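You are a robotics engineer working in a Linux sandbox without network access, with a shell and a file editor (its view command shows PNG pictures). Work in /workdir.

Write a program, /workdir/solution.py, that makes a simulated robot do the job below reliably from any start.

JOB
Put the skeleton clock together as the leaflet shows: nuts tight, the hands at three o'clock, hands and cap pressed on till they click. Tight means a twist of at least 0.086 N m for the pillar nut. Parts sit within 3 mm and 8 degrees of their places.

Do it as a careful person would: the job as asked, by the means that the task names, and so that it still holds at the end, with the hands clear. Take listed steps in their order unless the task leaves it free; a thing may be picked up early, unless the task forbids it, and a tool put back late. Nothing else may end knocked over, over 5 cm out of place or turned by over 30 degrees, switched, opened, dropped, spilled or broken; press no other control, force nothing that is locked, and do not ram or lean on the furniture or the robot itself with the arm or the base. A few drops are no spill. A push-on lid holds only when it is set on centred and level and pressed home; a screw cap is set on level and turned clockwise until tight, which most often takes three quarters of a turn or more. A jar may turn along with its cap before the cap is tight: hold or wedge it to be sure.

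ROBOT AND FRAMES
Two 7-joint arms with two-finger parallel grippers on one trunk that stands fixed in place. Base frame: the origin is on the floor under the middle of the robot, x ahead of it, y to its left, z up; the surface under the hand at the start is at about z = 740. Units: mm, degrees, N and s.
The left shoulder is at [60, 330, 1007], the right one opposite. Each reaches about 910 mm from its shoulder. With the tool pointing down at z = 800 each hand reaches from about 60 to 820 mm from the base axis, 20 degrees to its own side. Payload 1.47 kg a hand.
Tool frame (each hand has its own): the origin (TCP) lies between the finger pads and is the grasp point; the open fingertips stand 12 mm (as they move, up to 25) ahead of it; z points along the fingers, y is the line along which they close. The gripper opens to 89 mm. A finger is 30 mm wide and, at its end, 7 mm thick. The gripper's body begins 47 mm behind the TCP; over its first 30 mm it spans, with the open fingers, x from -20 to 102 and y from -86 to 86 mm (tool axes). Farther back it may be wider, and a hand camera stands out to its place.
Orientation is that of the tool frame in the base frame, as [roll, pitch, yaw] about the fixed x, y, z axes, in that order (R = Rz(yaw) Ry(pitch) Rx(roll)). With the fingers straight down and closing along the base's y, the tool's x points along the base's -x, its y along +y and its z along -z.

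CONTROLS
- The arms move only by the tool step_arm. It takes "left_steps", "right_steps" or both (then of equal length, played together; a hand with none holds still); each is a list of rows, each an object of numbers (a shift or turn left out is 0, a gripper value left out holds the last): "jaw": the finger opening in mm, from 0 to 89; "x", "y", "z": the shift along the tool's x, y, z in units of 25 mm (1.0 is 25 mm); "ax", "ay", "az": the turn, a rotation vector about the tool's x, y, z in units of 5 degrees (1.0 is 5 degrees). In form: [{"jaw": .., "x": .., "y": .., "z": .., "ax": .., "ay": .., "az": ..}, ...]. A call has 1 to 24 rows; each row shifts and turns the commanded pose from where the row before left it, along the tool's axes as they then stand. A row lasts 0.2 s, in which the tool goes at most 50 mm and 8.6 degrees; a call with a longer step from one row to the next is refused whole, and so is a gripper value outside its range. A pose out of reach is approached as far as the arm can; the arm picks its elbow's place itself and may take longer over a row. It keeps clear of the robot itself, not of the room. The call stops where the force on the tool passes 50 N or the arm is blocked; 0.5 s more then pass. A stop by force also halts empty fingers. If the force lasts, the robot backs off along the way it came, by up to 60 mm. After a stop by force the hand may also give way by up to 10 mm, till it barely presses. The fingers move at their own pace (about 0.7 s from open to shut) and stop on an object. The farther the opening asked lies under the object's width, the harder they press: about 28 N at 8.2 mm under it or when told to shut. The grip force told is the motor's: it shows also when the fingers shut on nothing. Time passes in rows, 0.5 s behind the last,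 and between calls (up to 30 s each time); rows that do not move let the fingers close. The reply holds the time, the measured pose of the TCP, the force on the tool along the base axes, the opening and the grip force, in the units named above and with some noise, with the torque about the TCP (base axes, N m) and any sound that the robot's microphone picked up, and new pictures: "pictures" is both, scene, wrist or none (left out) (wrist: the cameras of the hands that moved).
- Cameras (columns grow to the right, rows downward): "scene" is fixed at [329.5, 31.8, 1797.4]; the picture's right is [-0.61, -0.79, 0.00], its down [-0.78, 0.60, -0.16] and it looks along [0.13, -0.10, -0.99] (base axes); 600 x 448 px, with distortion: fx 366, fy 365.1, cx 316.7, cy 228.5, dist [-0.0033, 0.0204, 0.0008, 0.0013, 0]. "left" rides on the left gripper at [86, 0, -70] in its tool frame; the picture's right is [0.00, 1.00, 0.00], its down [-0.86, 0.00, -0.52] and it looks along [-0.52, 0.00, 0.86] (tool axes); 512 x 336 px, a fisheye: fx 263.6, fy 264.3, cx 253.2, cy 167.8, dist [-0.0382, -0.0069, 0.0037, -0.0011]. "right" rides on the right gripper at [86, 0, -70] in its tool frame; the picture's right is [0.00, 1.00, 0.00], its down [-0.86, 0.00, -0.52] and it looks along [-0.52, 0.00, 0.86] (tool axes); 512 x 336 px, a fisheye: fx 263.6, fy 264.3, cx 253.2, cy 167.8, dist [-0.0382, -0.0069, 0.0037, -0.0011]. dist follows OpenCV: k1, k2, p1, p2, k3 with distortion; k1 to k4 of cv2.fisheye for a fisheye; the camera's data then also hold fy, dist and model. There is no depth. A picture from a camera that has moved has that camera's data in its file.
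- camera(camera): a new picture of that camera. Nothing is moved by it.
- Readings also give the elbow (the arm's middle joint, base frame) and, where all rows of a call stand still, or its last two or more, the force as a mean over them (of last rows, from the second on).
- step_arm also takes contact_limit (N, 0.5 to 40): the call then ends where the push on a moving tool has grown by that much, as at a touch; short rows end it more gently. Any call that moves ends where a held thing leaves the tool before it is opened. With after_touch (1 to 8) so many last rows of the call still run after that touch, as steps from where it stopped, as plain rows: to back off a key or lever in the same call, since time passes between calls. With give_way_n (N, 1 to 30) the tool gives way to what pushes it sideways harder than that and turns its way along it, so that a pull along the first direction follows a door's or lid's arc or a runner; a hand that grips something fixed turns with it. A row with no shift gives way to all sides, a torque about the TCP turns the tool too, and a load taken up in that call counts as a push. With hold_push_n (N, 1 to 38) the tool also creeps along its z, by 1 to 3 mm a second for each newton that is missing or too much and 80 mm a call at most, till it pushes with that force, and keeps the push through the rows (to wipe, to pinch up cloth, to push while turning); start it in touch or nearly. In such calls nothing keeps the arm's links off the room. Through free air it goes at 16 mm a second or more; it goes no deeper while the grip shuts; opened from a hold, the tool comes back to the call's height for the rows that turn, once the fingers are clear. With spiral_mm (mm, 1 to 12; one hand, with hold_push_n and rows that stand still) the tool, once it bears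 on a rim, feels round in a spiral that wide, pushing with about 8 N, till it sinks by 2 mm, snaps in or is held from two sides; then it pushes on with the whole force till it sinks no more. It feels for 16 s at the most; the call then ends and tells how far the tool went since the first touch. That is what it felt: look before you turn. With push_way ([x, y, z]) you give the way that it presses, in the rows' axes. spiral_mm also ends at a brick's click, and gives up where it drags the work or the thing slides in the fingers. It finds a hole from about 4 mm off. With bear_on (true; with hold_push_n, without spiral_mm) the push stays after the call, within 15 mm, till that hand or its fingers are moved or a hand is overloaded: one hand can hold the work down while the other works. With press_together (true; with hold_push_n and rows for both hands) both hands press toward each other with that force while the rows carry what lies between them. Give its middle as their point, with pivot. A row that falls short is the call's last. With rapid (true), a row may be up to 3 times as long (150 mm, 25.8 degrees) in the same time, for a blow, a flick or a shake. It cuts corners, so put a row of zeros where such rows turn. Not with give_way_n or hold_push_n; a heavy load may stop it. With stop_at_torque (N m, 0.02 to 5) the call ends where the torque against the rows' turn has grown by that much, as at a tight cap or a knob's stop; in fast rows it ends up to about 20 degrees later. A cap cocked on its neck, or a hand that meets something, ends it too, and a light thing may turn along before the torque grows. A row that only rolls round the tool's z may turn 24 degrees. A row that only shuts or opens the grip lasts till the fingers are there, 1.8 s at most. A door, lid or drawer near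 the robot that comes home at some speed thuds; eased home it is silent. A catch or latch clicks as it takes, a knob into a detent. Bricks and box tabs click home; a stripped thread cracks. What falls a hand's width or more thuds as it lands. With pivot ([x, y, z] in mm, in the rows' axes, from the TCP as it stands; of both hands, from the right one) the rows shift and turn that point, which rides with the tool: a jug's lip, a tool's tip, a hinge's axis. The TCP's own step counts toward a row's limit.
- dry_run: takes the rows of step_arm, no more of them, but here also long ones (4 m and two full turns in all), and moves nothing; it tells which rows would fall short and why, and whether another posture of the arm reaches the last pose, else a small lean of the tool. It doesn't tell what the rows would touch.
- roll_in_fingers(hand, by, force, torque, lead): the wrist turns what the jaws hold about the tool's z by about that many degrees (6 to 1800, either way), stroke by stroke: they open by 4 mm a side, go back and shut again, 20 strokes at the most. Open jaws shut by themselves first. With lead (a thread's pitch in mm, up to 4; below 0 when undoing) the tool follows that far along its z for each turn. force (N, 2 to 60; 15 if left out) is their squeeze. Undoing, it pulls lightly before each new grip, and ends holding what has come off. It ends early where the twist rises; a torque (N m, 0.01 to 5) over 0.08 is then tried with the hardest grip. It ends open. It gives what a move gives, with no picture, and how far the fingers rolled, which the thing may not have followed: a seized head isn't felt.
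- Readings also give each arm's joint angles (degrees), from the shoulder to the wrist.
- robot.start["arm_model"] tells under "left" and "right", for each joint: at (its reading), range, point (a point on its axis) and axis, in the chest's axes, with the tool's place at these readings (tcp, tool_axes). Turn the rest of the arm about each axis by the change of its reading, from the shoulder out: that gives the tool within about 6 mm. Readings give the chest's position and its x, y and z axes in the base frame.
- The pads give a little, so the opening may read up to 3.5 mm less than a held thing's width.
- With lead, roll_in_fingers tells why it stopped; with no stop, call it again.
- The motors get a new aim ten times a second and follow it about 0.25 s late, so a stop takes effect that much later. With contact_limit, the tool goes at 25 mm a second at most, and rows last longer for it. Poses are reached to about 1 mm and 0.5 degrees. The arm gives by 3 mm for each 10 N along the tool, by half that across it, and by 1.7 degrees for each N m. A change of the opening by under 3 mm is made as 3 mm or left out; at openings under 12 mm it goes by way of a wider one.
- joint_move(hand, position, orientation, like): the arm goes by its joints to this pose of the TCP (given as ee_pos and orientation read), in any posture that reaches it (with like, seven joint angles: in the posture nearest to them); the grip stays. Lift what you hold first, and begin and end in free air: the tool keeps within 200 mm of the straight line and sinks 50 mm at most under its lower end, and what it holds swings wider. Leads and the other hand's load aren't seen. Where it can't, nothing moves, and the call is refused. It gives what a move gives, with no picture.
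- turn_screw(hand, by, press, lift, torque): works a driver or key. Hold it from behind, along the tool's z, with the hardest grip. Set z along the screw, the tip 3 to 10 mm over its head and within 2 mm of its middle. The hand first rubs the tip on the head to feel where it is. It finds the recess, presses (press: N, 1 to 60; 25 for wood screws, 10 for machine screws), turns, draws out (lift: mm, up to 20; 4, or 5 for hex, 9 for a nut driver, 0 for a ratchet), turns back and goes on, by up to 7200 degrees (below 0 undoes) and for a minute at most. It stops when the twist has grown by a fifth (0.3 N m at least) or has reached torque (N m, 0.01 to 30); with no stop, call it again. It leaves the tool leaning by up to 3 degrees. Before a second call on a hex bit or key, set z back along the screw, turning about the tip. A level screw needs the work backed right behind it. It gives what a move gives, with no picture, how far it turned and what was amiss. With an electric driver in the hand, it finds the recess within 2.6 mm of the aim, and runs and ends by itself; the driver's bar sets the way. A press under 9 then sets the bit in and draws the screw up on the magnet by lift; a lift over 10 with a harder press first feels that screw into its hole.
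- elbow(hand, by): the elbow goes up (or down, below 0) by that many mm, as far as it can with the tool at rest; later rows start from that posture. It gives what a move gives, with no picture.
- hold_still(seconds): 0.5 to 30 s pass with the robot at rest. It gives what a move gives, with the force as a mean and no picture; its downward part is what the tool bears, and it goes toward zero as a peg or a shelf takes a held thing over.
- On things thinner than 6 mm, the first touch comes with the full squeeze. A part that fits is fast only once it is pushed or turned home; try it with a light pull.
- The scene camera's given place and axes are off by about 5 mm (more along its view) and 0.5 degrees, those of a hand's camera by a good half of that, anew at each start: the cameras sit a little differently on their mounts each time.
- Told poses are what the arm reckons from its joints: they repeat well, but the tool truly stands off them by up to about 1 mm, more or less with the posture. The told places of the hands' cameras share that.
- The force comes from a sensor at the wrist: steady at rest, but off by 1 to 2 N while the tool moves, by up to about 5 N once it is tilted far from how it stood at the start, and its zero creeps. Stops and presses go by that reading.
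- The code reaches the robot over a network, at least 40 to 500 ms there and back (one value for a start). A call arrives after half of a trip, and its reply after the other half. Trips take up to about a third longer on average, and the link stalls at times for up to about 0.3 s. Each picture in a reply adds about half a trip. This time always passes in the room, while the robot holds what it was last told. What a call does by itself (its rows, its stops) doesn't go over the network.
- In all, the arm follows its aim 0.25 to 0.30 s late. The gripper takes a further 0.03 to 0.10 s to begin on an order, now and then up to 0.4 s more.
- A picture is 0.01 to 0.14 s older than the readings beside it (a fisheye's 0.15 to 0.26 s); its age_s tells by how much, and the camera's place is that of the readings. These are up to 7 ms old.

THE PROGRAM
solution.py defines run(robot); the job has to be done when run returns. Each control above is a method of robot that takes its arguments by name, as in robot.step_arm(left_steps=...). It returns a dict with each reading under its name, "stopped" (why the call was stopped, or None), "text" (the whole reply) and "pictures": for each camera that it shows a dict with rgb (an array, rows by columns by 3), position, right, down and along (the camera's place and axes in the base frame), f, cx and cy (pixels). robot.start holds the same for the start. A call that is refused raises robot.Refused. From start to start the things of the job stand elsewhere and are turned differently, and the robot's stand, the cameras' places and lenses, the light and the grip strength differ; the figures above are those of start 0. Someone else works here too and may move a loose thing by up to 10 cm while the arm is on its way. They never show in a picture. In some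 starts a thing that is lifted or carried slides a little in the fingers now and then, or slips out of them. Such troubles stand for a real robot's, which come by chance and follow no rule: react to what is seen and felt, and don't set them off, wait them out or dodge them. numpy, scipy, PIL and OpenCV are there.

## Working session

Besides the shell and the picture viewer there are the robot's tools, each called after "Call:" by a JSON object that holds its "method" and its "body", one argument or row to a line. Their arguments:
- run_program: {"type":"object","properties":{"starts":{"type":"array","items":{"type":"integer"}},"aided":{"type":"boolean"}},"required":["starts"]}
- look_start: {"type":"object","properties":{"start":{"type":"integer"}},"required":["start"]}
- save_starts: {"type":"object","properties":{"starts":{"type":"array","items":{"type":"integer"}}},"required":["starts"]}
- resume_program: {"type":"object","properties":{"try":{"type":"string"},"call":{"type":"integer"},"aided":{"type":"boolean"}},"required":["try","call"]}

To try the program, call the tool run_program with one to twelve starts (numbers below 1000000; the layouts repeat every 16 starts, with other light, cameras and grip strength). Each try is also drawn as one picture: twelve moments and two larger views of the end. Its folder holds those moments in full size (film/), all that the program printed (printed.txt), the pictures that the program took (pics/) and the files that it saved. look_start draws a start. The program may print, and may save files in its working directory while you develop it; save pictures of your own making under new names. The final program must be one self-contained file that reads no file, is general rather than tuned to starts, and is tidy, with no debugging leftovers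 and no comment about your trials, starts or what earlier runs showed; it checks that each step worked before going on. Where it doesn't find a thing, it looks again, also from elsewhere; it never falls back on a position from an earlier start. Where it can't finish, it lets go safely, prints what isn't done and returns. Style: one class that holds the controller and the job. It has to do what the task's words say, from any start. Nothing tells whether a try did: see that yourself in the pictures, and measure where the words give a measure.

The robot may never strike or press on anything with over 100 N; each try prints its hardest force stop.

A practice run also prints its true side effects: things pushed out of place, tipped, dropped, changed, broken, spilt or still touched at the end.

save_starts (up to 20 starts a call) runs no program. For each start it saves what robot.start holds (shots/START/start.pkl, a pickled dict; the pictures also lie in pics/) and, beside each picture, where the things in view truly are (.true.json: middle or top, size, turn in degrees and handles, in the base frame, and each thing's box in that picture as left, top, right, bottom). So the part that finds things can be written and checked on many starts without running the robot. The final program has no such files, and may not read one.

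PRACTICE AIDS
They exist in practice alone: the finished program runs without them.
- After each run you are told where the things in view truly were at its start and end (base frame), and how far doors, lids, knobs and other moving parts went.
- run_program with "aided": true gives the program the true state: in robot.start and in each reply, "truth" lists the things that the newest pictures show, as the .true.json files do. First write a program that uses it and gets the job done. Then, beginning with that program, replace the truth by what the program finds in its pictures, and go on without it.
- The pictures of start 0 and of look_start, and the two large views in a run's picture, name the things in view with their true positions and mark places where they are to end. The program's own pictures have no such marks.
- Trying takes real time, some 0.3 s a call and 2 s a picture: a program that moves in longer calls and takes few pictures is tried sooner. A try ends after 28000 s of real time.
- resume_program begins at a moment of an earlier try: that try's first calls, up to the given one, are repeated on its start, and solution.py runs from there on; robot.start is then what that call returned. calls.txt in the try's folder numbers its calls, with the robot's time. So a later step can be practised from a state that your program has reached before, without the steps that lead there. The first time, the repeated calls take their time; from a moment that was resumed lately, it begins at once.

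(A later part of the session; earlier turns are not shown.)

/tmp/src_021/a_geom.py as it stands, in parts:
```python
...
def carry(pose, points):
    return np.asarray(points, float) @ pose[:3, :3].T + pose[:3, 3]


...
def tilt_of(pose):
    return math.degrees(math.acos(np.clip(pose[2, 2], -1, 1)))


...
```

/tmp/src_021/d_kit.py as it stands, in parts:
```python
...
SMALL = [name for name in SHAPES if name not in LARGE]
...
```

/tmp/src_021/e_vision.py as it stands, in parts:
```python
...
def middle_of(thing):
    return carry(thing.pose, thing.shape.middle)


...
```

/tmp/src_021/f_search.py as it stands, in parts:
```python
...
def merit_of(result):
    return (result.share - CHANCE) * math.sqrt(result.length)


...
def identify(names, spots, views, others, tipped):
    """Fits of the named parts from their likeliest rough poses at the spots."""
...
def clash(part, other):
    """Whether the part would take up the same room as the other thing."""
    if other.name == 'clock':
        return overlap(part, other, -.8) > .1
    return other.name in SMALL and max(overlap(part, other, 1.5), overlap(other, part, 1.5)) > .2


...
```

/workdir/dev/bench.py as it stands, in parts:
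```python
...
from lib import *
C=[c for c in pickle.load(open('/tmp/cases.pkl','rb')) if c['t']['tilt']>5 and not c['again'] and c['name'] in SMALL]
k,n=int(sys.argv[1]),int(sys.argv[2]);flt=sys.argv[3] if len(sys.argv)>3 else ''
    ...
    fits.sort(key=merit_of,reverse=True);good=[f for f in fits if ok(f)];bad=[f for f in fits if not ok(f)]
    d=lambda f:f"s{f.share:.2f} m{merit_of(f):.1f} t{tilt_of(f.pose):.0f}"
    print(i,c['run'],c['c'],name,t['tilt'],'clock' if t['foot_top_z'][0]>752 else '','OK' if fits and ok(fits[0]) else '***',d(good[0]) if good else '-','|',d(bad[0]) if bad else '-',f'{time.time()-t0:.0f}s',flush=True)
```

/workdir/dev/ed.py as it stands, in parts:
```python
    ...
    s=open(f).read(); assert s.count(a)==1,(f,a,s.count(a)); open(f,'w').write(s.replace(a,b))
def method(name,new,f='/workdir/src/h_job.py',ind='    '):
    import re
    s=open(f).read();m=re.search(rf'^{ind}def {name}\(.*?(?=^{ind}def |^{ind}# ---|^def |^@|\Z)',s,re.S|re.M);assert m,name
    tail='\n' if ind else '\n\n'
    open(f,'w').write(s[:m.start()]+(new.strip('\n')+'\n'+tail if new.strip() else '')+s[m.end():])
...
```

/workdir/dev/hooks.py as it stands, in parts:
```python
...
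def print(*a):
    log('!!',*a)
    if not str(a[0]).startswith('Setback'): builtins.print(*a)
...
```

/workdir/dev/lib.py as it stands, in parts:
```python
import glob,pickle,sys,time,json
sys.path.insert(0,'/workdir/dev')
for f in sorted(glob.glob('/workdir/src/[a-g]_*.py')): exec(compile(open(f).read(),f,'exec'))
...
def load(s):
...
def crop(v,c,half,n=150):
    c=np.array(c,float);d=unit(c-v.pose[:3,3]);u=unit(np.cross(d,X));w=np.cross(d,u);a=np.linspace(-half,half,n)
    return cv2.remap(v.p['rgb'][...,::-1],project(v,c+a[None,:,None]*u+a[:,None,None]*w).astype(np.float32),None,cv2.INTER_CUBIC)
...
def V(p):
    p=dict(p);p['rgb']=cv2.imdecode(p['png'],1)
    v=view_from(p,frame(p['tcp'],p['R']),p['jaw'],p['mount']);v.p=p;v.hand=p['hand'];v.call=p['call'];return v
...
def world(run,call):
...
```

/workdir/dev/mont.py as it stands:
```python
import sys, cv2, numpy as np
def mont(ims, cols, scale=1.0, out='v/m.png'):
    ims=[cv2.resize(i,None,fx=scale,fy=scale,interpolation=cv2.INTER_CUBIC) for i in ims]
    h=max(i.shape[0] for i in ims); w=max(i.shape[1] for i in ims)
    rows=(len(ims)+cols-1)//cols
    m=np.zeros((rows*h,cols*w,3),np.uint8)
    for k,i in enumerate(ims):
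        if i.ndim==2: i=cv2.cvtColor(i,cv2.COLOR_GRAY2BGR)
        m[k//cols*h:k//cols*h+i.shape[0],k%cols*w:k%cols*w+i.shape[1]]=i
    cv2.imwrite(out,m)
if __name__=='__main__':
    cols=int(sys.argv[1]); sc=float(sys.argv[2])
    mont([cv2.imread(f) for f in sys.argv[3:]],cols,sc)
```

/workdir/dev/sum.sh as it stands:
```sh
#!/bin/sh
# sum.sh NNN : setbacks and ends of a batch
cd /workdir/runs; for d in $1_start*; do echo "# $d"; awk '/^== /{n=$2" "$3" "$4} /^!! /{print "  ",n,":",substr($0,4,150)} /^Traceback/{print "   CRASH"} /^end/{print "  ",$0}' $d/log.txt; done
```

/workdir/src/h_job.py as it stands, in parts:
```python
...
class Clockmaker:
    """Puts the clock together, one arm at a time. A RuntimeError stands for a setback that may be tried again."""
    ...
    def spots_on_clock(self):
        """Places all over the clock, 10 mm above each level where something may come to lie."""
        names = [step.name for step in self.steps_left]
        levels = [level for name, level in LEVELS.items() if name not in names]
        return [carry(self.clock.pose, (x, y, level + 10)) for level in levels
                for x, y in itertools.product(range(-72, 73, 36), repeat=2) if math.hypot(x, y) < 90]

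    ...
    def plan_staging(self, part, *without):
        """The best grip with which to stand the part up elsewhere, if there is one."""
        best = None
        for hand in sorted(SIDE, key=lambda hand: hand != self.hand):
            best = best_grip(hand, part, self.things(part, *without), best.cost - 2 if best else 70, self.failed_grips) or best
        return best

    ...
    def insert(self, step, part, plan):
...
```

View /workdir/start0/pics/000_scene.png

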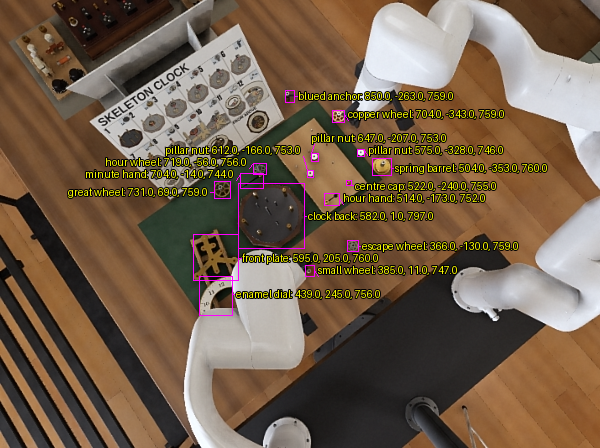

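```bash
cd /workdir/dev; export OMP_NUM_THREADS=1; cat > /tmp/t4.py <<'EOF'
import sys,os; os.chdir('/workdir/dev'); sys.path.insert(0,'.')
from lib import *
exec(open('/workdir/src/h_job.py').read())
C=[c for c in pickle.load(open('/tmp/cases.pkl','rb')) if c['t']['tilt']>5 and not c['again'] and c['name'] in SMALL]
ims=[];keep=[]
for i in (16,17,23,24,26,28,31,32,33,36,37,39,42):
    c=C[i];w=world(c['run'],c['c0']);views=[V(p) for p in c['P']];t=c['t'];name=c['name']
    others=[p for p in w.things if p.name!=name]
    s=Clockmaker.__new__(Clockmaker);vars(s).update({k:v for k,v in vars(w).items() if k!='things'});s.parts=[p for p in s.parts if p.name!=name];s.failed_grips=[]
    spots=[p for p in s.spots_on_clock() if np.linalg.norm((p-t['centre'])[:2])<34];t0=time.time()
    fits=[f for tipped in(False,True) for f in identify([name],spots,views,others,tipped)]
    def ok(f):
        P=carry(f.pose,f.shape.cloud);e=np.linalg.norm((P.max(0)+P.min(0))/2-t['centre']);e=min(e,np.linalg.norm(middle_of(f)-t['centre']));d=tilt_of(f.pose)
        return e<4 and abs(d-t['tilt'])<10
    fits=[f for f in fits if not any(clash(f,o) for o in others)]
    fits.sort(key=merit_of,reverse=True);good=[f for f in fits if ok(f)];bad=[f for f in fits if not ok(f)]
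    d=lambda f:f"s{f.share:.2f} m{merit_of(f):.1f} t{tilt_of(f.pose):.0f}"
    print(i,c['run'],c['c'],name,t['tilt'],len(spots),'OK' if fits and ok(fits[0]) else '***',d(good[0]) if good else '-','|',d(bad[0]) if bad else '-',f'{time.time()-t0:.0f}s',end=' ')
    if good:
        t0=time.time();s.parts.append(good[0]);p=s.plan_staging(good[0]);print('grip',p and round(p.cost,1),f'{time.time()-t0:.0f}s',end='');keep.append((i,good[0].pose))
    print(flush=True)
    im=crop(views[1],t['centre'],55,280);cv2.putText(im,str(i),(5,20),0,.7,(255,255,255),2);ims.append(im)
pickle.dump(keep,open('/tmp/keep.pkl','wb'))
mont(ims,5,1,'/workdir/v/onclock.png')
EOF
python /tmp/t4.py
```

```text
16 021_start11 94 spring barrel 98 2 OK s0.46 m4.8 t96 | s0.20 m-2.4 t72 1s grip 13.8 7s
17 021_start11 172 spring barrel 120 2 OK s0.50 m6.8 t121 | s0.17 m-3.0 t0 1s grip 30.8 9s
23 021_start11 728 escape wheel 76 4 OK s0.42 m3.9 t77 | s0.30 m-0.1 t62 3s grip 7.5 1s
24 021_start11 1096 blued anchor 90 4 OK s0.47 m4.4 t89 | s0.43 m1.9 t129 4s grip 9.3 2s
26 021_start3 176 great wheel 105 3 OK s0.46 m7.1 t105 | s0.39 m2.3 t86 3s grip 22.8 14s
28 021_start3 353 copper wheel 23 6 OK s0.47 m4.4 t25 | s0.38 m2.7 t158 3s grip 4.6 16s
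31 021_start4 215 great wheel 51 3 OK s0.35 m1.5 t56 | s0.32 m0.8 t56 2s grip 2.9 0s
32 021_start4 340 copper wheel 81 8 OK s0.41 m3.1 t78 | s0.29 m-0.4 t107 3s grip 18.3 26s
33 021_start4 697 escape wheel 26 4 OK s0.62 m7.8 t24 | s0.36 m1.5 t0 3s grip 3.0 3s
36 021_start4 779 escape wheel 69 4 OK s0.35 m1.5 t73 | s0.29 m-0.5 t91 3s grip 9.3 4s
37 021_start4 801 escape wheel 70 4 OK s0.35 m1.7 t71 | s0.25 m-1.6 t91 3s grip 8.9 8s
39 021_start4 1147 small wheel 27 9 OK s0.70 m8.6 t26 | s0.64 m6.3 t153 3s grip 3.7 19s
42 022_start27 248 blued anchor 90 6 *** - | s0.37 m1.4 t74 6s 
```

View /workdir/v/onclock.png

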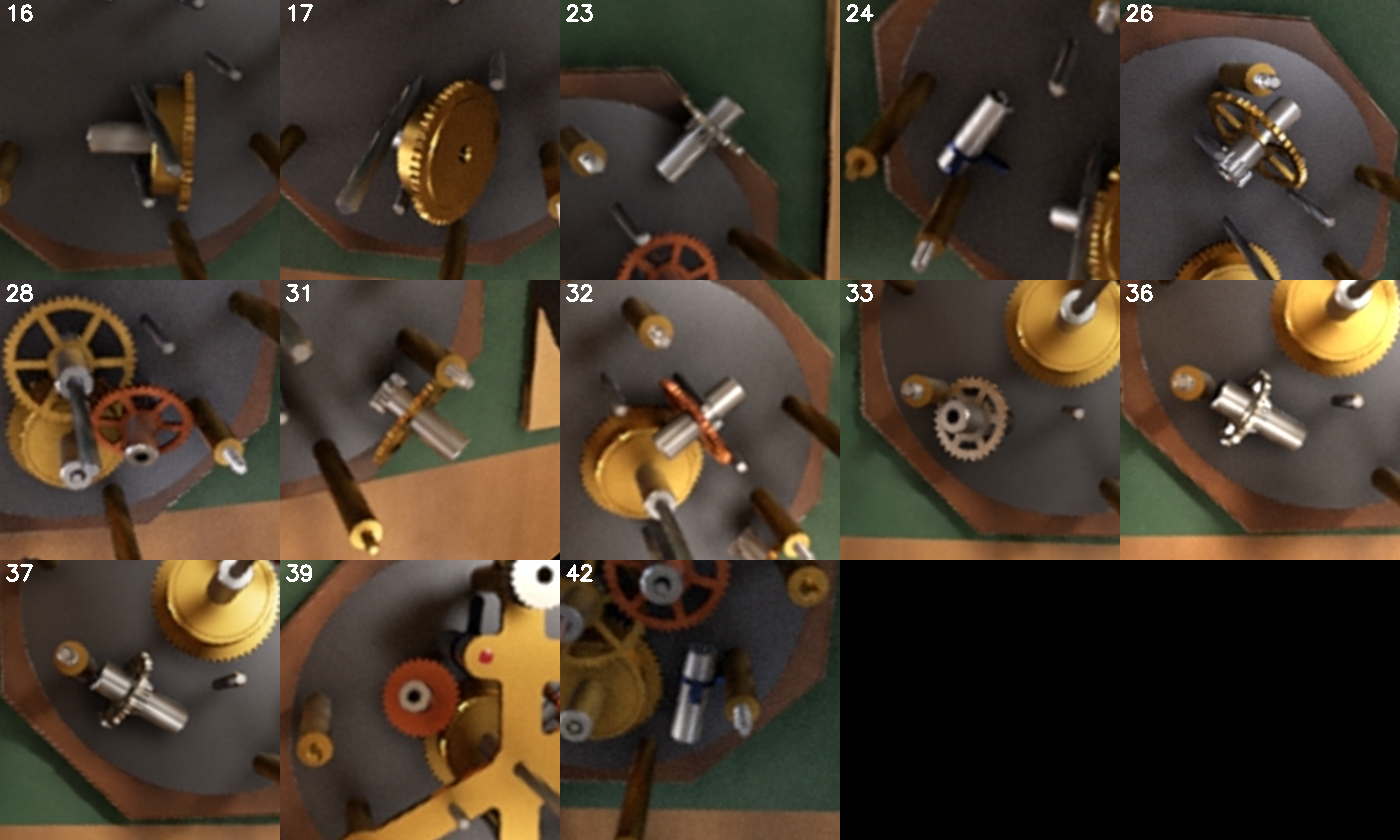

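```bash
cd /workdir; awk '/^== escape wheel/{f=1} /^== blued anchor/{f=0} f' runs/021_start4/log.txt | grep -v "^     [a-z]\|joints" | cut -c1-170 | sed -n 6,60p; dev/sum.sh 021 | cut -c1-120 | uniq -c -f4 | head -60
```

```text
   held 11.9 [ 0.1 -0.1 -0.6] [ 0.2  0.1 -0.5]
    heard thud
  DROP at [-25.6 -41.1 209.9]
!! Setback: the escape wheel was dropped
== escape wheel [c691 t1428 cpu299]
  examine escape wheel [528.2  75.  758. ] y19.8 t0.0 s0.48 (err [ -3. -11.  -2.] y151.0 t26)
   -> left escape wheel [529.7  78.4 759.7] y78.5 t24.1 s0.59 (err [ 0.  0. -1.] y151.0 t26) [c697 t1438 cpu300] J[26, 6, 4, 142, 17, 8, -96] side -2 ez 1293
  grasp escape wheel left w 12.0 jaw 28.0 tilt 24 roll 63 cost 3.0
    grasp c700 [-2.1 -1.7  0. ] [-0.  0. -6.] s0.60 L231
   held 12.2 [-2.1  2.1 -1.3] [-5.   3.8  1. ]
!! Setback: the escape wheel is caught
== escape wheel [c707 t1460 cpu304]
  examine escape wheel [524.3  78.8 758. ] y100.5 t0.0 s0.59 (err [-4. -9. -2.] y140.0 t30)
   -> left escape wheel [524.5  79.1 760.2] y70.1 t28.0 s0.60 (err [-0. -0. -2.] y140.0 t30) [c714 t1471 cpu304] J[20, 7, 8, 137, 8, 18, -88] side 2 ez 1292
  grasp escape wheel left w 12.0 jaw 28.0 tilt 28 roll 53 cost 3.0
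    grasp c717 [-0.8 -1.4  0. ] [ 0.  -0.  -0.9] s0.47 L227
   held 13.3 [-0.8  0.4 -1.2] [-1.2  1.5 -0.6]
!! Setback: the escape wheel is caught
== escape wheel [c729 t1501 cpu307]
  examine escape wheel [523.9  77.8 758. ] y70.9 t0.0 s0.60 (err [ -6. -10.  -2.] y134.0 t31)
   -> right escape wheel [526.4  75.6 764.4] y70.4 t38.1 s0.41 (err [ 0. -1.  1.] y134.0 t31) [c738 t1522 cpu308] J[17, 38, 30, 87, -18, 59, -71] side -60 ez 1209
  grasp escape wheel right w 12.0 jaw 28.0 tilt 16 roll 10 cost 4.0
    grasp c741 [-2.7  1.8 -0.1] [  0.  -0. -10.] s0.51 L245
   held 12.9 [-0.2 -0.6 -0.3] [0.9 0.2 0.4]
!! Setback: the escape wheel is caught
== escape wheel [c748 t1540 cpu309]
  examine escape wheel [522.5  77.2 758. ] y61.5 t0.0 s0.41 (err [ -6. -11.  -2.] y134.0 t32)
   -> right escape wheel [523.9  79.2 762. ] y63.9 t32.4 s0.55 (err [ 0.  1. -1.] y134.0 t32) [c757 t1555 cpu310] J[62, 20, -22, 136, -11, -11, 95] side 28 ez 1267
  grasp escape wheel right w 12.0 jaw 28.0 tilt 11 roll 5 cost 3.7
    grasp c763 [ 0.6 -1.3  0. ] [ 0.  -0.   3.5] s0.46 L260
   held 12.2 [ 2.  -1.  -0.2] [ 3.2 -0.7  0.1]
!! Setback: the escape wheel is caught
== escape wheel [c770 t1579 cpu311]
  examine escape wheel [523.9  77.6 758. ] y64.0 t0.0 s0.55 (err [-3. -6.  5.] y146.0 t69)
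   -> right escape wheel [518.9  68.  764.4] y59.9 t70.8 s0.43 (err [ 1. -0. -1.] y146.0 t69) [c779 t1594 cpu312] J[65, 23, -26, 139, -11, -23, 96] side 37 ez 1259
  grasp escape wheel right w 12.0 jaw 28.0 tilt 17 roll 5 cost 9.1
    grasp c785 [-0.1 -1.2  0.1] [ 0.  -0.   0.6] s0.65 L195
!! Setback: the fingers did not get hold of the escape wheel
== escape wheel [c793 t1625 cpu317]
  examine escape wheel [518.7  66.8 764.6] y60.4 t70.8 s0.43 (err [ 1. -1.  0.] y146.0 t70)
   -> left escape wheel [518.1  67.8 763.6] y60.4 t70.0 s0.36 (err [ 0. -0. -1.] y146.0 t70) [c801 t1641 cpu318] J[-4, 9, 30, 136, -23, 19, 99] side 28 ez 1289
  grasp escape wheel left w 31.2 jaw 47.2 tilt 25 roll 67 cost 9.2
    grasp c804 [-0.5  0.1  0.1] [ 0. -0. -1.] s0.63 L200
   held 31.3 [ 0.3 -0.4  0.3] [ 0.2 -0.2 -0.6]
  place [365.1  95.5 740. ] y-14.8 t0.1 tool tilt 48 roll 16
== escape wheel [c816 t1676 cpu326]
  examine escape wheel [365.6  94.7 740. ] y-14.8 t0.0 s0.36 (err [ 1. -0.  1.] y65.0 t0)
   -> left escape wheel [365.1  94.9 739.6] y-14.9 t0.0 s0.49 (err [ 0. -0.  0.] y65.0 t0) [c824 t1694 cpu327] J[9, -4, 27, 145, 8, 39, -87] side -11 ez 1303
  grasp escape wheel left w 12 jaw 28 tilt 0 roll -7 cost 0.0
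    grasp c826 [ 0.4 -0.5 -0.1] [-0.   0.  -0.5] s0.46 L342
   held 11.9 [ 0.6 -0.7 -0.2] [ 0.   0.2 -0.7]
    line_up c833 [ 0.1  0.3 -0.1] [-0.6 -0.8 -0. ] s0.51 L167
    clock [568.7  52.  739.9] y-88.7 t0.1 0.52 [([569.0, 52.0], -88.0)]
    slide to 34.7: 41.1 [1.  0.1] [0.1 0.2 0. ]
    slide to 34.7: 41.8 [-0.  -0.8] [ 0.2 -0.1  0. ]
      3 # 021_start10
      1    spring barrel [c72 : Setback: the spring barrel was dropped
      1    spring barrel [c88 : Setback: the spring barrel is caught
      3    spring barrel [c165 : Setback: there is no way to grip the spring barrel
      1    spring barrel [c197 : Setback: the fingers did not get hold of the spring barrel
      1    spring barrel [c218 : Setback: there is no way to grip the spring barrel
      1    spring barrel [c218 : GAVE UP spring barrel  [c229 t680 cpu304] [{'name': 'spring barrel', 'centre': [571.0, 96.0, 77
      1    great wheel [c229 : Setback: the great wheel was dropped
      6    great wheel [c271 : Setback: the great wheel does not go down
      1    great wheel [c481 : GAVE UP great wheel  [c521 t1301 cpu336] [{'name': 'great wheel', 'centre': [388.0, 46.0, 759.0],
      1    copper wheel [c521 : Setback: the copper wheel was dropped
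      1    escape wheel [c705 : Setback: the escape wheel was dropped
      2    escape wheel [c721 : Setback: the escape wheel does not go down
      1    escape wheel [c914 : Setback: the fingers did not get hold of the escape wheel
      1    escape wheel [c933 : GAVE UP escape wheel  [c1053 t2455 cpu476] [{'name': 'escape wheel', 'centre': [653.0, 51.0, 770
      1    blued anchor [c1071 : Setback: the blued anchor was dropped
      6    blued anchor [c1089 : Setback: there is no way to grip the blued anchor
      1    blued anchor [c1298 : GAVE UP blued anchor  [c1309 t3046 cpu593] [{'name': 'blued anchor', 'centre': [587.0, 143.0, 7
      2    end [c1309 t3046 cpu593]
      1    spring barrel [c70 : Setback: the spring barrel was dropped
      1    spring barrel [c86 : Setback: the fingers did not get hold of the spring barrel
      1    great wheel [c151 : Setback: the great wheel was dropped
      1    copper wheel [c329 : Setback: the copper wheel was dropped
      3    copper wheel [c345 : Setback: the fingers did not get hold of the copper wheel
      1    copper wheel [c567 : Setback: the copper wheel has moved
      1    escape wheel [c706 : Setback: the escape wheel was dropped
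      1    blued anchor [c1097 : GAVE UP blued anchor the blued anchor could not be fitted [c1115 t2176 cpu333] [{'name': 'blued
      1    front plate [c1115 : Setback: the front plate was dropped
      1    front plate [c1133 : GAVE UP front plate the front plate is nowhere to be seen [c1613 t2901 cpu395] [{'name': 'front 
      2    end [c1613 t2901 cpu395]
      1    spring barrel [c94 : Setback: the spring barrel was dropped
      1    spring barrel [c141 : Setback: the arm fell short of its goal
      3    spring barrel [c141 : Setback: the robot refused joint_move: it found no way there; nothing moved
      2    spring barrel [c141 : Setback: the arm fell short of its goal
      1    spring barrel [c141 : GAVE UP spring barrel  [c165 t354 cpu73] [{'name': 'spring barrel', 'centre': [394.0, 97.0, 804
      3    spring barrel [c141 : Setback: the robot refused joint_move: it found no way there; nothing moved
      2    spring barrel [c141 : Setback: the arm fell short of its goal
      1    great wheel [c174 : Setback: the spring barrel slipped out of the fingers
      1    great wheel [c188 : Setback: the great wheel was dropped
      1    copper wheel [c316 : Setback: the copper wheel was dropped
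      1    copper wheel [c332 : Setback: the fingers did not get hold of the copper wheel
      1    copper wheel [c488 : GAVE UP copper wheel the copper wheel is nowhere to be seen [c675 t1393 cpu298] [{'name': 'coppe
      1    escape wheel [c675 : Setback: the escape wheel was dropped
      4    escape wheel [c691 : Setback: the escape wheel is caught
      1    escape wheel [c770 : Setback: the fingers did not get hold of the escape wheel
      1    escape wheel [c816 : Setback: the escape wheel does not go down
      1    escape wheel [c816 : GAVE UP escape wheel  [c870 t1769 cpu328] [{'name': 'escape wheel', 'centre': [365.0, 97.0, 759.
      1    blued anchor [c870 : Setback: the blued anchor was dropped
      1    front plate [c947 : Setback: the front plate was dropped
      2    front plate [c964 : Setback: there is no way to grip the front plate
      1    pillar nut [c1070 : Setback: the pillar nut was dropped
      1    small wheel [c1122 : Setback: the small wheel was dropped
      2    small wheel [c1140 : Setback: the fingers did not get hold of the small wheel
      4    small wheel [c1279 : Setback: the arm fell short of its goal
      1    small wheel [c1279 : GAVE UP small wheel  [c1301 t2576 cpu417] [{'name': 'small wheel', 'centre': [590.0, 83.0, 772.0
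      1    end [c1301 t2576 cpu417]
```

```bash
cd /workdir; show(){ grep -v "^     [a-z]\|joints" runs/022_start$1/log.txt | grep -B$3 -A$4 -m$5 "$2" | cut -c1-150; echo ------; }; show 29 "does not go down" 16 8 1; show 19 "hold of the minute" 4 1 2; show 29 "hold of the hour wheel" 4 3 1; show 32 shifted 4 3 1; show 30 shifted 4 3 1
```

```text
calib right [ 1.1 -0.1 11.7] [-0.21, 0.32, -0.27] [595.4   8.8 740.6] y-86.3 t0.1 [c70 t150 cpu13]
stock [c70 t150 cpu137] 
== spring barrel [c70 t150 cpu137]
  examine spring barrel [ 309.  -222.8  740.3] y0.1 t0.0 s0.61 (err [-0. -1. -0.] y9.0 t0)
   -> right spring barrel [ 308.1 -222.1  739.9] y-0.9 t0.0 s0.58 (err [-1. -0. -1.] y9.0 t0) [c76 t193 cpu140] J[74, -48, -60, 163, -47, 56, -47] sid
  grasp spring barrel right w 12 jaw 28 tilt 0 roll 6 cost 0.0
    grasp c78 [0.6 0.2 0.1] [-0.  -0.1 -2. ] s0.58 L522
   held 12.1 [ 0.8 -1.4  0.1] [-0.8  0.3  0. ]
    line_up c85 [ 0.9  0.2 -0.2] [ 2.  -2.4  0.1] s0.44 L531
    clock [596.1   9.2 740.2] y-86.6 t0.2 0.57 [([596.0, 10.0], -87.0)]
    slide to 34.7: 34.8 [ 0. -0.] [ 1.3  0.3 -1.3]
    slide to -1.5: 3.4 [1.  0.5] [2.8 0.3 4.4]
    slide to -1.5: 2.9 [0.5 0.6] [1.9 0.2 5.6]
    slide to -1.5: 3.1 [0.  0.1] [ 1.7 -0.4  4.9]
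    slide to -1.5: 2.8 [-0.1  0.5] [-2.7 -0.4  7.2]
    slide to -1.5: 2.8 [0.3 0.2] [-0.7 -1.   6.3]
!! Setback: the spring barrel does not go down
  place [ 339.7 -330.5  740.4] y-30.0 t0.9 tool tilt 4 roll 0
== spring barrel [c109 t265 cpu141]
  examine spring barrel [ 339.6 -330.7  740. ] y-30.2 t0.0 s0.58 (err [ 1.  0. -0.] y-16.0 t0)
   -> right spring barrel [ 338.7 -330.7  739.7] y-1.2 t0.1 s0.53 (err [-0.  0. -1.] y-16.0 t0) [c115 t278 cpu144] J[60, -56, -67, 161, -55, 63, -40] 
  grasp spring barrel right w 12 jaw 28 tilt 0 roll -1 cost 0.0
    grasp c117 [ 0.3  0.1 -0.1] [ 0. -0. -1.] s0.51 L521
   held 12.1 [ 0.1 -0.2 -0.5] [0.  0.2 0. ]
    line_up c124 [ 0.4  0.4 -0.2] [ 1.6 -2.2  0. ] s0.26 L557
------
  examine minute hand [757.8   6.5 740.1] y-110.1 t0.0 s0.79 (err [ 1. -0.  0.] y-110.0 t0)
   -> left minute hand [757.8   6.9 739.8] y-110.3 t0.1 s0.76 (err [1. 0. 0.] y-110.0 t0) [c584 t1526 cpu85] J[37, 49, -23, 68, 19, 48, 70] side -40 e
  grasp minute hand right w 13.4 jaw 29.4 tilt 24 roll 49 cost 8.1
    grasp c588 [ 0.2  0.5 -0. ] [-0.  -0.   0.1] s0.72 L324
!! Setback: the fingers did not get hold of the minute hand
== minute hand [c591 t1547 cpu87]
  examine minute hand [758.    7.4 739.8] y-110.2 t0.1 s0.76 (err [1. 1. 0.] y-110.0 t0)
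   -> right minute hand [757.7   6.7 739.6] y-110.3 t0.1 s0.78 (err [ 1.  0. -0.] y-110.0 t0) [c598 t1560 cpu90] J[38, 54, -23, 65, 20, 46, 71] side 4
  grasp minute hand right w 13.4 jaw 29.4 tilt 24 roll -130 cost 9.3
    grasp c601 [-0.3 -0.5 -0. ] [ 0.   0.  -0.6] s0.68 L335
!! Setback: the fingers did not get hold of the minute hand
== minute hand [c604 t1574 cpu91]
------
  examine hour wheel [373.2 -31.  740.3] y0.0 t0.0 s0.71 (err [ 0. -1.  1.] y-34.0 t0)
   -> right hour wheel [373.1 -31.  739.9] y-46.4 t0.1 s0.63 (err [ 0. -1.  0.] y-34.0 t0) [c520 t1580 cpu182] J[13, 6, 32, 136, -10, 39, 89] side -17
  grasp hour wheel right w 12 jaw 28 tilt 0 roll -0 cost 0.0
    grasp c522 [0.5 0.2 0.1] [-0.  0. -1.] s0.73 L433
!! Setback: the fingers did not get hold of the hour wheel
== hour wheel [c527 t1596 cpu182]
  examine hour wheel [373.6 -30.8 740. ] y-46.4 t0.1 s0.63 (err [-38.  77.   0.] y-31.0 t0)
   -> right None [c533 t1609 cpu184] J[0, 7, 43, 136, -2, 39, -80] side -23 ez 1293
------
  grasp blued anchor right w 12 jaw 28 tilt 0 roll 7 cost 0.0
    grasp c238 [-0.1 -0.2  0. ] [-0.   0.   1.2] s0.70 L260
   held 12.4 [ 0.4  0.2 -0.7] [0.2 0.2 0. ]
    line_up c245 [-0.2  0.3  0.1] [ 0.6 -1.5  0.2] s0.27 L229
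!! Setback: the blued anchor has shifted in the fingers
  place [ 640.8 -426.7  740. ] y-89.8 t0.1 tool tilt 0 roll 9
== blued anchor [c253 t502 cpu81]
  examine blued anchor [ 640.7 -426.6  740. ] y-89.7 t0.0 s0.69 (err [ 2. -1.  1.] y-87.0 t0)
------
  grasp great wheel right w 12 jaw 28 tilt 0 roll 6 cost 0.0
    grasp c142 [ 0.5 -0.  -0.1] [-0.  0. -1.] s0.65 L529
   held 11.5 [ 0.1  0.6 -0.6] [0.  0.2 0.4]
    line_up c149 [ 0.5  0.4 -0. ] [ 0.4 -1.4 -0.1] s0.21 L439
!! Setback: the great wheel has shifted in the fingers
  place [ 340.  -379.2  740. ] y-14.9 t0.1 tool tilt 0 roll 10
== great wheel [c155 t319 cpu49]
  examine great wheel [ 338.9 -378.1  740. ] y-15.0 t0.0 s0.60 (err [-0.  1.  1.] y-30.0 t0)
------
```

```bash
cd /workdir; grep -v "^     [a-z]\|joints" runs/022_start24/log.txt | grep -B22 -A22 "did not find its pin" | cut -c1-130
```

```text
  DONE hour wheel [564.2 -52.  803.7] y-89.1 t0.6 s0.58 (err [0. 0. 0.] y157.0 t0) [c470 t1361 cpu87]
== enamel dial [c470 t1361 cpu87]
  examine enamel dial [532.3 178.3 752.7] y-89.4 t0.0 s0.69 (err [ 0. -2.  1.] y-89.0 t0)
   -> right enamel dial [532.  179.2 752.7] y-89.1 t0.0 s0.71 (err [ 0. -1.  1.] y-89.0 t0) [c477 t1374 cpu87] J[46, 54, 0, 49, -3
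  grasp enamel dial right w 33.6 jaw 49.6 tilt 0 roll -11 cost 0.0
    grasp c479 [ 0.2 -0.1 -0.3] [-0.3 -0.2 -1. ] s0.54 L1106
   held 33.3 [-0.   0.3 -1.2] [0.3 0.1 0.7]
    line_up c486 [ 1.3  1.  -0.8] [ 0.2  0.1 -1.6] s0.63 L1078
    clock [563.6 -51.8 739.7] y-89.5 t0.1 0.49 [([563.0, -52.0], -90.0)]
    slide to 2.0: 7.8 [-0.7 -0.7] [-0.7 -0.2  0. ]
    slide to 2.0: 7.6 [-0.8  0.1] [-0.2  0.1  0.3]
    slide to 2.0: 8.6 [ 0.2 -0.4] [0.4 0.4 0.9]
    slide to 2.0: 8.3 [ 0.3 -0.3] [0.8 0.4 0.8]
    slide to 2.0: 8.5 [-0.2  0.1] [-0.3 -0.5  1.7]
    slide to 2.0: 5.8 [ 0.1 -0.7] [-0.5 -0.3  0. ]
    slide to 2.0: 8.4 [0.5 0.2] [0.3 0.5 0.9]
    slide to 2.0: 7.3 [0.5 0.2] [-0.2 -0.2  0.3]
    slide to 2.0: 8.4 [ 0.3 -0.1] [0.7 0.2 0.7]
    slide to 2.0: 8.5 [0.7 0.1] [0.6 0.  0.5]
    slide to 2.0: 8.3 [ 0.1 -0.2] [0.5 0.5 0.5]
    slide to 2.0: 7.4 [ 0.5 -0.4] [ 1.2 -0.8 -0.6]
    slide to 2.0: 8.3 [0.2 0.4] [-0.1  0.   0.9]
!! Setback: the enamel dial did not find its pin
  place [533.5 180.1 752.9] y-91.8 t0.1 tool tilt 0 roll -12
== enamel dial [c546 t1481 cpu88]
  examine enamel dial [533.3 180.  752.7] y-91.9 t0.0 s0.71 (err [-1.  0.  1.] y-91.0 t0)
   -> right enamel dial [533.9 179.3 752.7] y-90.3 t0.0 s0.74 (err [-0. -1.  1.] y-91.0 t0) [c552 t1492 cpu89] J[30, 47, 30, 69, -
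  grasp enamel dial right w 33.6 jaw 49.6 tilt 0 roll -12 cost 0.0
    grasp c554 [ 0.  -0.1 -0.4] [-0.4 -0.2  1.3] s0.51 L1107
   held 33.3 [-0.5  0.1 -1. ] [0.  0.  0.5]
    line_up c561 [ 1.   0.6 -0.7] [ 0.3  0.1 -1.2] s0.65 L1084
    clock [563.6 -52.1 739.8] y-89.6 t0.1 0.53 [([563.0, -52.0], -90.0)]
    slide to 2.0: 2.4 [-0. -0.] [ 0.2 -0.3 -0.1]
    slide to -1.5: 0.2 [ 0.2 -0. ] [-0.3 -0.7  2.6]
    clock [563.5 -52.  739.7] y-89.5 t0.1 0.48 [([563.0, -52.0], -90.0)]
    confirm c568 skew -0.7 [-0.3 -0.  -1.1]
  DONE enamel dial [563.3 -51.9 818.6] y-90.2 t0.5 s0.74 (err [ 0.  0. -1.] y-90.0 t0) [c569 t1522 cpu90]
== hour hand [c569 t1522 cpu90]
  examine hour hand [ 502.1 -200.6  748. ] y-90.1 t0.0 s0.68 (err [-1. -0.  0.] y-90.0 t0)
   -> right hour hand [ 503.4 -199.7  747.6] y-89.9 t0.1 s0.70 (err [ 0.  1. -0.] y-90.0 t0) [c575 t1534 cpu92] J[17, 9, 0, 130, -
  grasp hour hand right w 13.4 jaw 29.4 tilt 0 roll 14 cost 0.0
    grasp c577 [ 0.5  0.4 -0.1] [ 0.  -0.   0.1] s0.74 L201
   held 13.1 [-0.1  0.3 -0.3] [0.3 0.3 0.5]
    line_up c584 [-0.9 -0.3 -0. ] [ 0.7 -0.9  0.7] s0.72 L186
    clock [563.7 -52.4 739.5] y-89.7 t0.1 0.56 [([563.0, -52.0], -90.0)]
```

```bash
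cd /workdir; grep -h "^calib" runs/019*/log.txt runs/022*/log.txt | sed 's/\[ */[/' | awk '{printf "%s %s %s %s | ", substr($2,1,1),$3,$4,$5} NR%6==0{print ""}'; echo; grep "^calib" runs/022_start29/log.txt; grep -h "^stock" runs/022*/log.txt | head -30 | tr '\n' ' '; awk '/^stock/{f++} f==1' runs/022_start29/log.txt | head -22 | cut -c1-110; grep "line_up\|DONE" runs/022_start29/log.txt | cut -c1-100 | head -12
```

```text
l [0.8 -4.2 1.8] | r [-0.7 0.3 -4.3] | l [-0.5 -2.7 -4.7] | r [-0.6 1.3 -2.1] | l [0.4 1.5 1.4] | r [-0.1 -1.1 -5.3] | 
l [0.3 -0.3 -3. | r [0.4 -0.8 -3. | l [0.6 -3.4 2.1] | r [-4.5 -2.6 -1.2] | l [0.1 0.8 -6.8] | r [-0.6 0.8 1.9] | 
l [0.1 -5.3 -0.2] | r [-3. -4. -4.3] | l [-0.9 0.3 3.2] | r [0.4 -0.6 1.8] | l [0.3 -2.5 -0.3] | r [0.1 0.5 -2.2] | 
l [1.4 -1.7 1.1] | r [0.2 -0.9 -4.4] | l [1. -1.6 -1.5] | r [0.4 1.4 2.2] | l [-0.4 -0.4 -0.3] | r [0.4 -0.9 1.3] | 
l [1.9 -1. -0.1] | r [-1.5 -2.9 -1.8] | l [2.1 -2.8 -9.2] | r [1.1 -0.1 11.7] | l [-0.4 3.5 -0.8] | r [1.5 0. -0.8] | 
l [-0.7 0.9 -1.5] | r [0.2 -1.5 -2.3] | l [4.3 0.4 1.9] | r [0.9 -2.1 -4.2] | l [0.6 1.2 -3.6] | r [1.6 -2.2 -3. | 
l [-3.2 1.7 -5.4] | r [0.4 -0.9 -0.6] | 
calib left [ 2.1 -2.8 -9.2] [-0.38, 0.11, 0.22] [596.6   9.3 740.8] y-86.6 t0.1 [c56 t115 cpu11]
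calib right [ 1.1 -0.1 11.7] [-0.21, 0.32, -0.27] [595.4   8.8 740.6] y-86.3 t0.1 [c70 t150 cpu13]
stock [c70 t126 cpu30]  stock [c74 t147 cpu52]  stock [c592 t1640 cpu110]  stock [c70 t125 cpu42]  stock [c72 t138 cpu36]  stock [c296 t626 cpu95]  stock [c72 t149 cpu39]  stock [c70 t150 cpu137]  stock [c72 t126 cpu34]  stock [c72 t120 cpu40]  stock [c279 t536 cpu84]  stock [c359 t693 cpu117]  stock [c407 t784 cpu138]  stock [c72 t119 cpu55]  stock [c440 t1129 cpu99]  stock [c71 t131 cpu59]  stock [c707 t1805 cpu152]  stock [c74 t122 cpu35]  stock [c70 t150 cpu137] 
     clock [595.4   8.8 740.6] y-86.3 t0.1 s0.58 
     peg board [ 617.4 -205.6  740.6] y0.1 t0.2 s0.70 
     rack [589.6 239.8 740.4] y-168.5 t0.0 s0.65 
     leaflet [904.7 -25.8 740. ] y179.1 t61.0 s1.00 
     enamel dial [523.  225.9 752.4] y-78.4 t0.0 s0.60 (err [ 1. -0.  1.] y-78.0 t0) 
     front plate [663.8 255.6 752.4] y-78.4 t0.0 s0.59 (err [0. 0. 1.] y-78.0 t0) 
     copper wheel [ 782.9 -339.1  740.4] y-0.1 t0.0 s0.73 (err [-0. -1.  1.] y-58.0 t0) 
     minute hand [739.1 -76.8 740.2] y-2.9 t0.0 s0.80 (err [-0. -1.  0.] y-3.0 t0) 
     hour wheel [373.2 -31.  740.3] y0.0 t0.0 s0.71 (err [ 0. -1.  1.] y-34.0 t0) 
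     small wheel [ 417.8 -230.5  740.3] y0.3 t0.0 s0.80 (err [-0. -1.  0.] y-177.0 t0) 
     escape wheel [ 729.6 -117.6  740.4] y-0.2 t0.0 s0.66 (err [-0. -1.  1.] y-100.0 t0) 
     pillar nut [ 598.3 -374.6  740.3] y0.1 t0.0 s0.78 (err [-1. -1. -0.] y119.0 t0) 
     spring barrel [ 309.  -222.8  740.3] y0.1 t0.0 s0.61 (err [-0. -1. -0.] y9.0 t0) 
     pillar nut [ 588.8 -183.5  748.9] y0.1 t0.0 s0.71 (err [-0. -0.  1.] y-117.0 t0) 
     hour hand [ 512.8 -180.4  748.9] y-103.5 t0.0 s0.67 (err [-0. -0.  1.] y-104.0 t0) 
     pillar nut [ 547.8 -205.5  748.9] y0.1 t0.0 s0.77 (err [-0. -1.  1.] y90.0 t0) 
     centre cap [ 633.2 -305.8  740.1] y0.1 t0.0 s0.76 (err [-1. -1. -1.] y-158.0 t0) 
     great wheel [ 771.5 -261.5  746.4] y4.8 t42.9 s0.51 (err [-0. -0.  2.] y104.0 t44) 
     blued anchor [ 340.9 -116.7  740.2] y85.3 t0.0 s0.62 (err [-0. -1.  1.] y85.0 t0) 
     missing []
== spring barrel [c70 t150 cpu137]
    line_up c85 [ 0.9  0.2 -0.2] [ 2.  -2.4  0.1] s0.44 L531
    line_up c124 [ 0.4  0.4 -0.2] [ 1.6 -2.2  0. ] s0.26 L557
    line_up c166 [ 0.1 -0.5  0.5] [ 0.  -0.3 -0. ] s0.54 L533
  DONE spring barrel [558.1   6.5 759.1] y-83.9 t0.8 s0.54 (err [ 0. -0. -0.] y38.0 t0) [c179 t422 c
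    line_up c217 [0.5 0.5 0.4] [ 0.6 -0.3  0. ] s0.45 L482
  DONE great wheel [594.2   8.8 759.4] y-85.5 t0.6 s0.53 (err [ 0. -0.  1.] y168.0 t0) [c231 t541 cp
    line_up c265 [ 0.1 -0.4  0.7] [ 0.3  0.2 -0. ] s0.42 L353
  DONE copper wheel [608.3 -22.2 759.8] y-85.8 t0.5 s0.51 (err [ 0. -1.  1.] y-85.0 t0) [c278 t647 c
    line_up c294 [-0.1  0.   0.1] [ 1.3 -1.3  0.1] s0.43 L196
  DONE escape wheel [632.9  -5.9 760. ] y-86.6 t0.3 s0.61 (err [ 1. -1.  1.] y-96.0 t0) [c307 t707 c
    line_up c324 [0.  0.  0.1] [0.6 0.3 0.5] s0.46 L286
  DONE blued anchor [634.5  23.5 760.6] y-86.1 t0.6 s0.66 (err [ 1. -1.  2.] y-87.0 t0) [c339 t775 c
```

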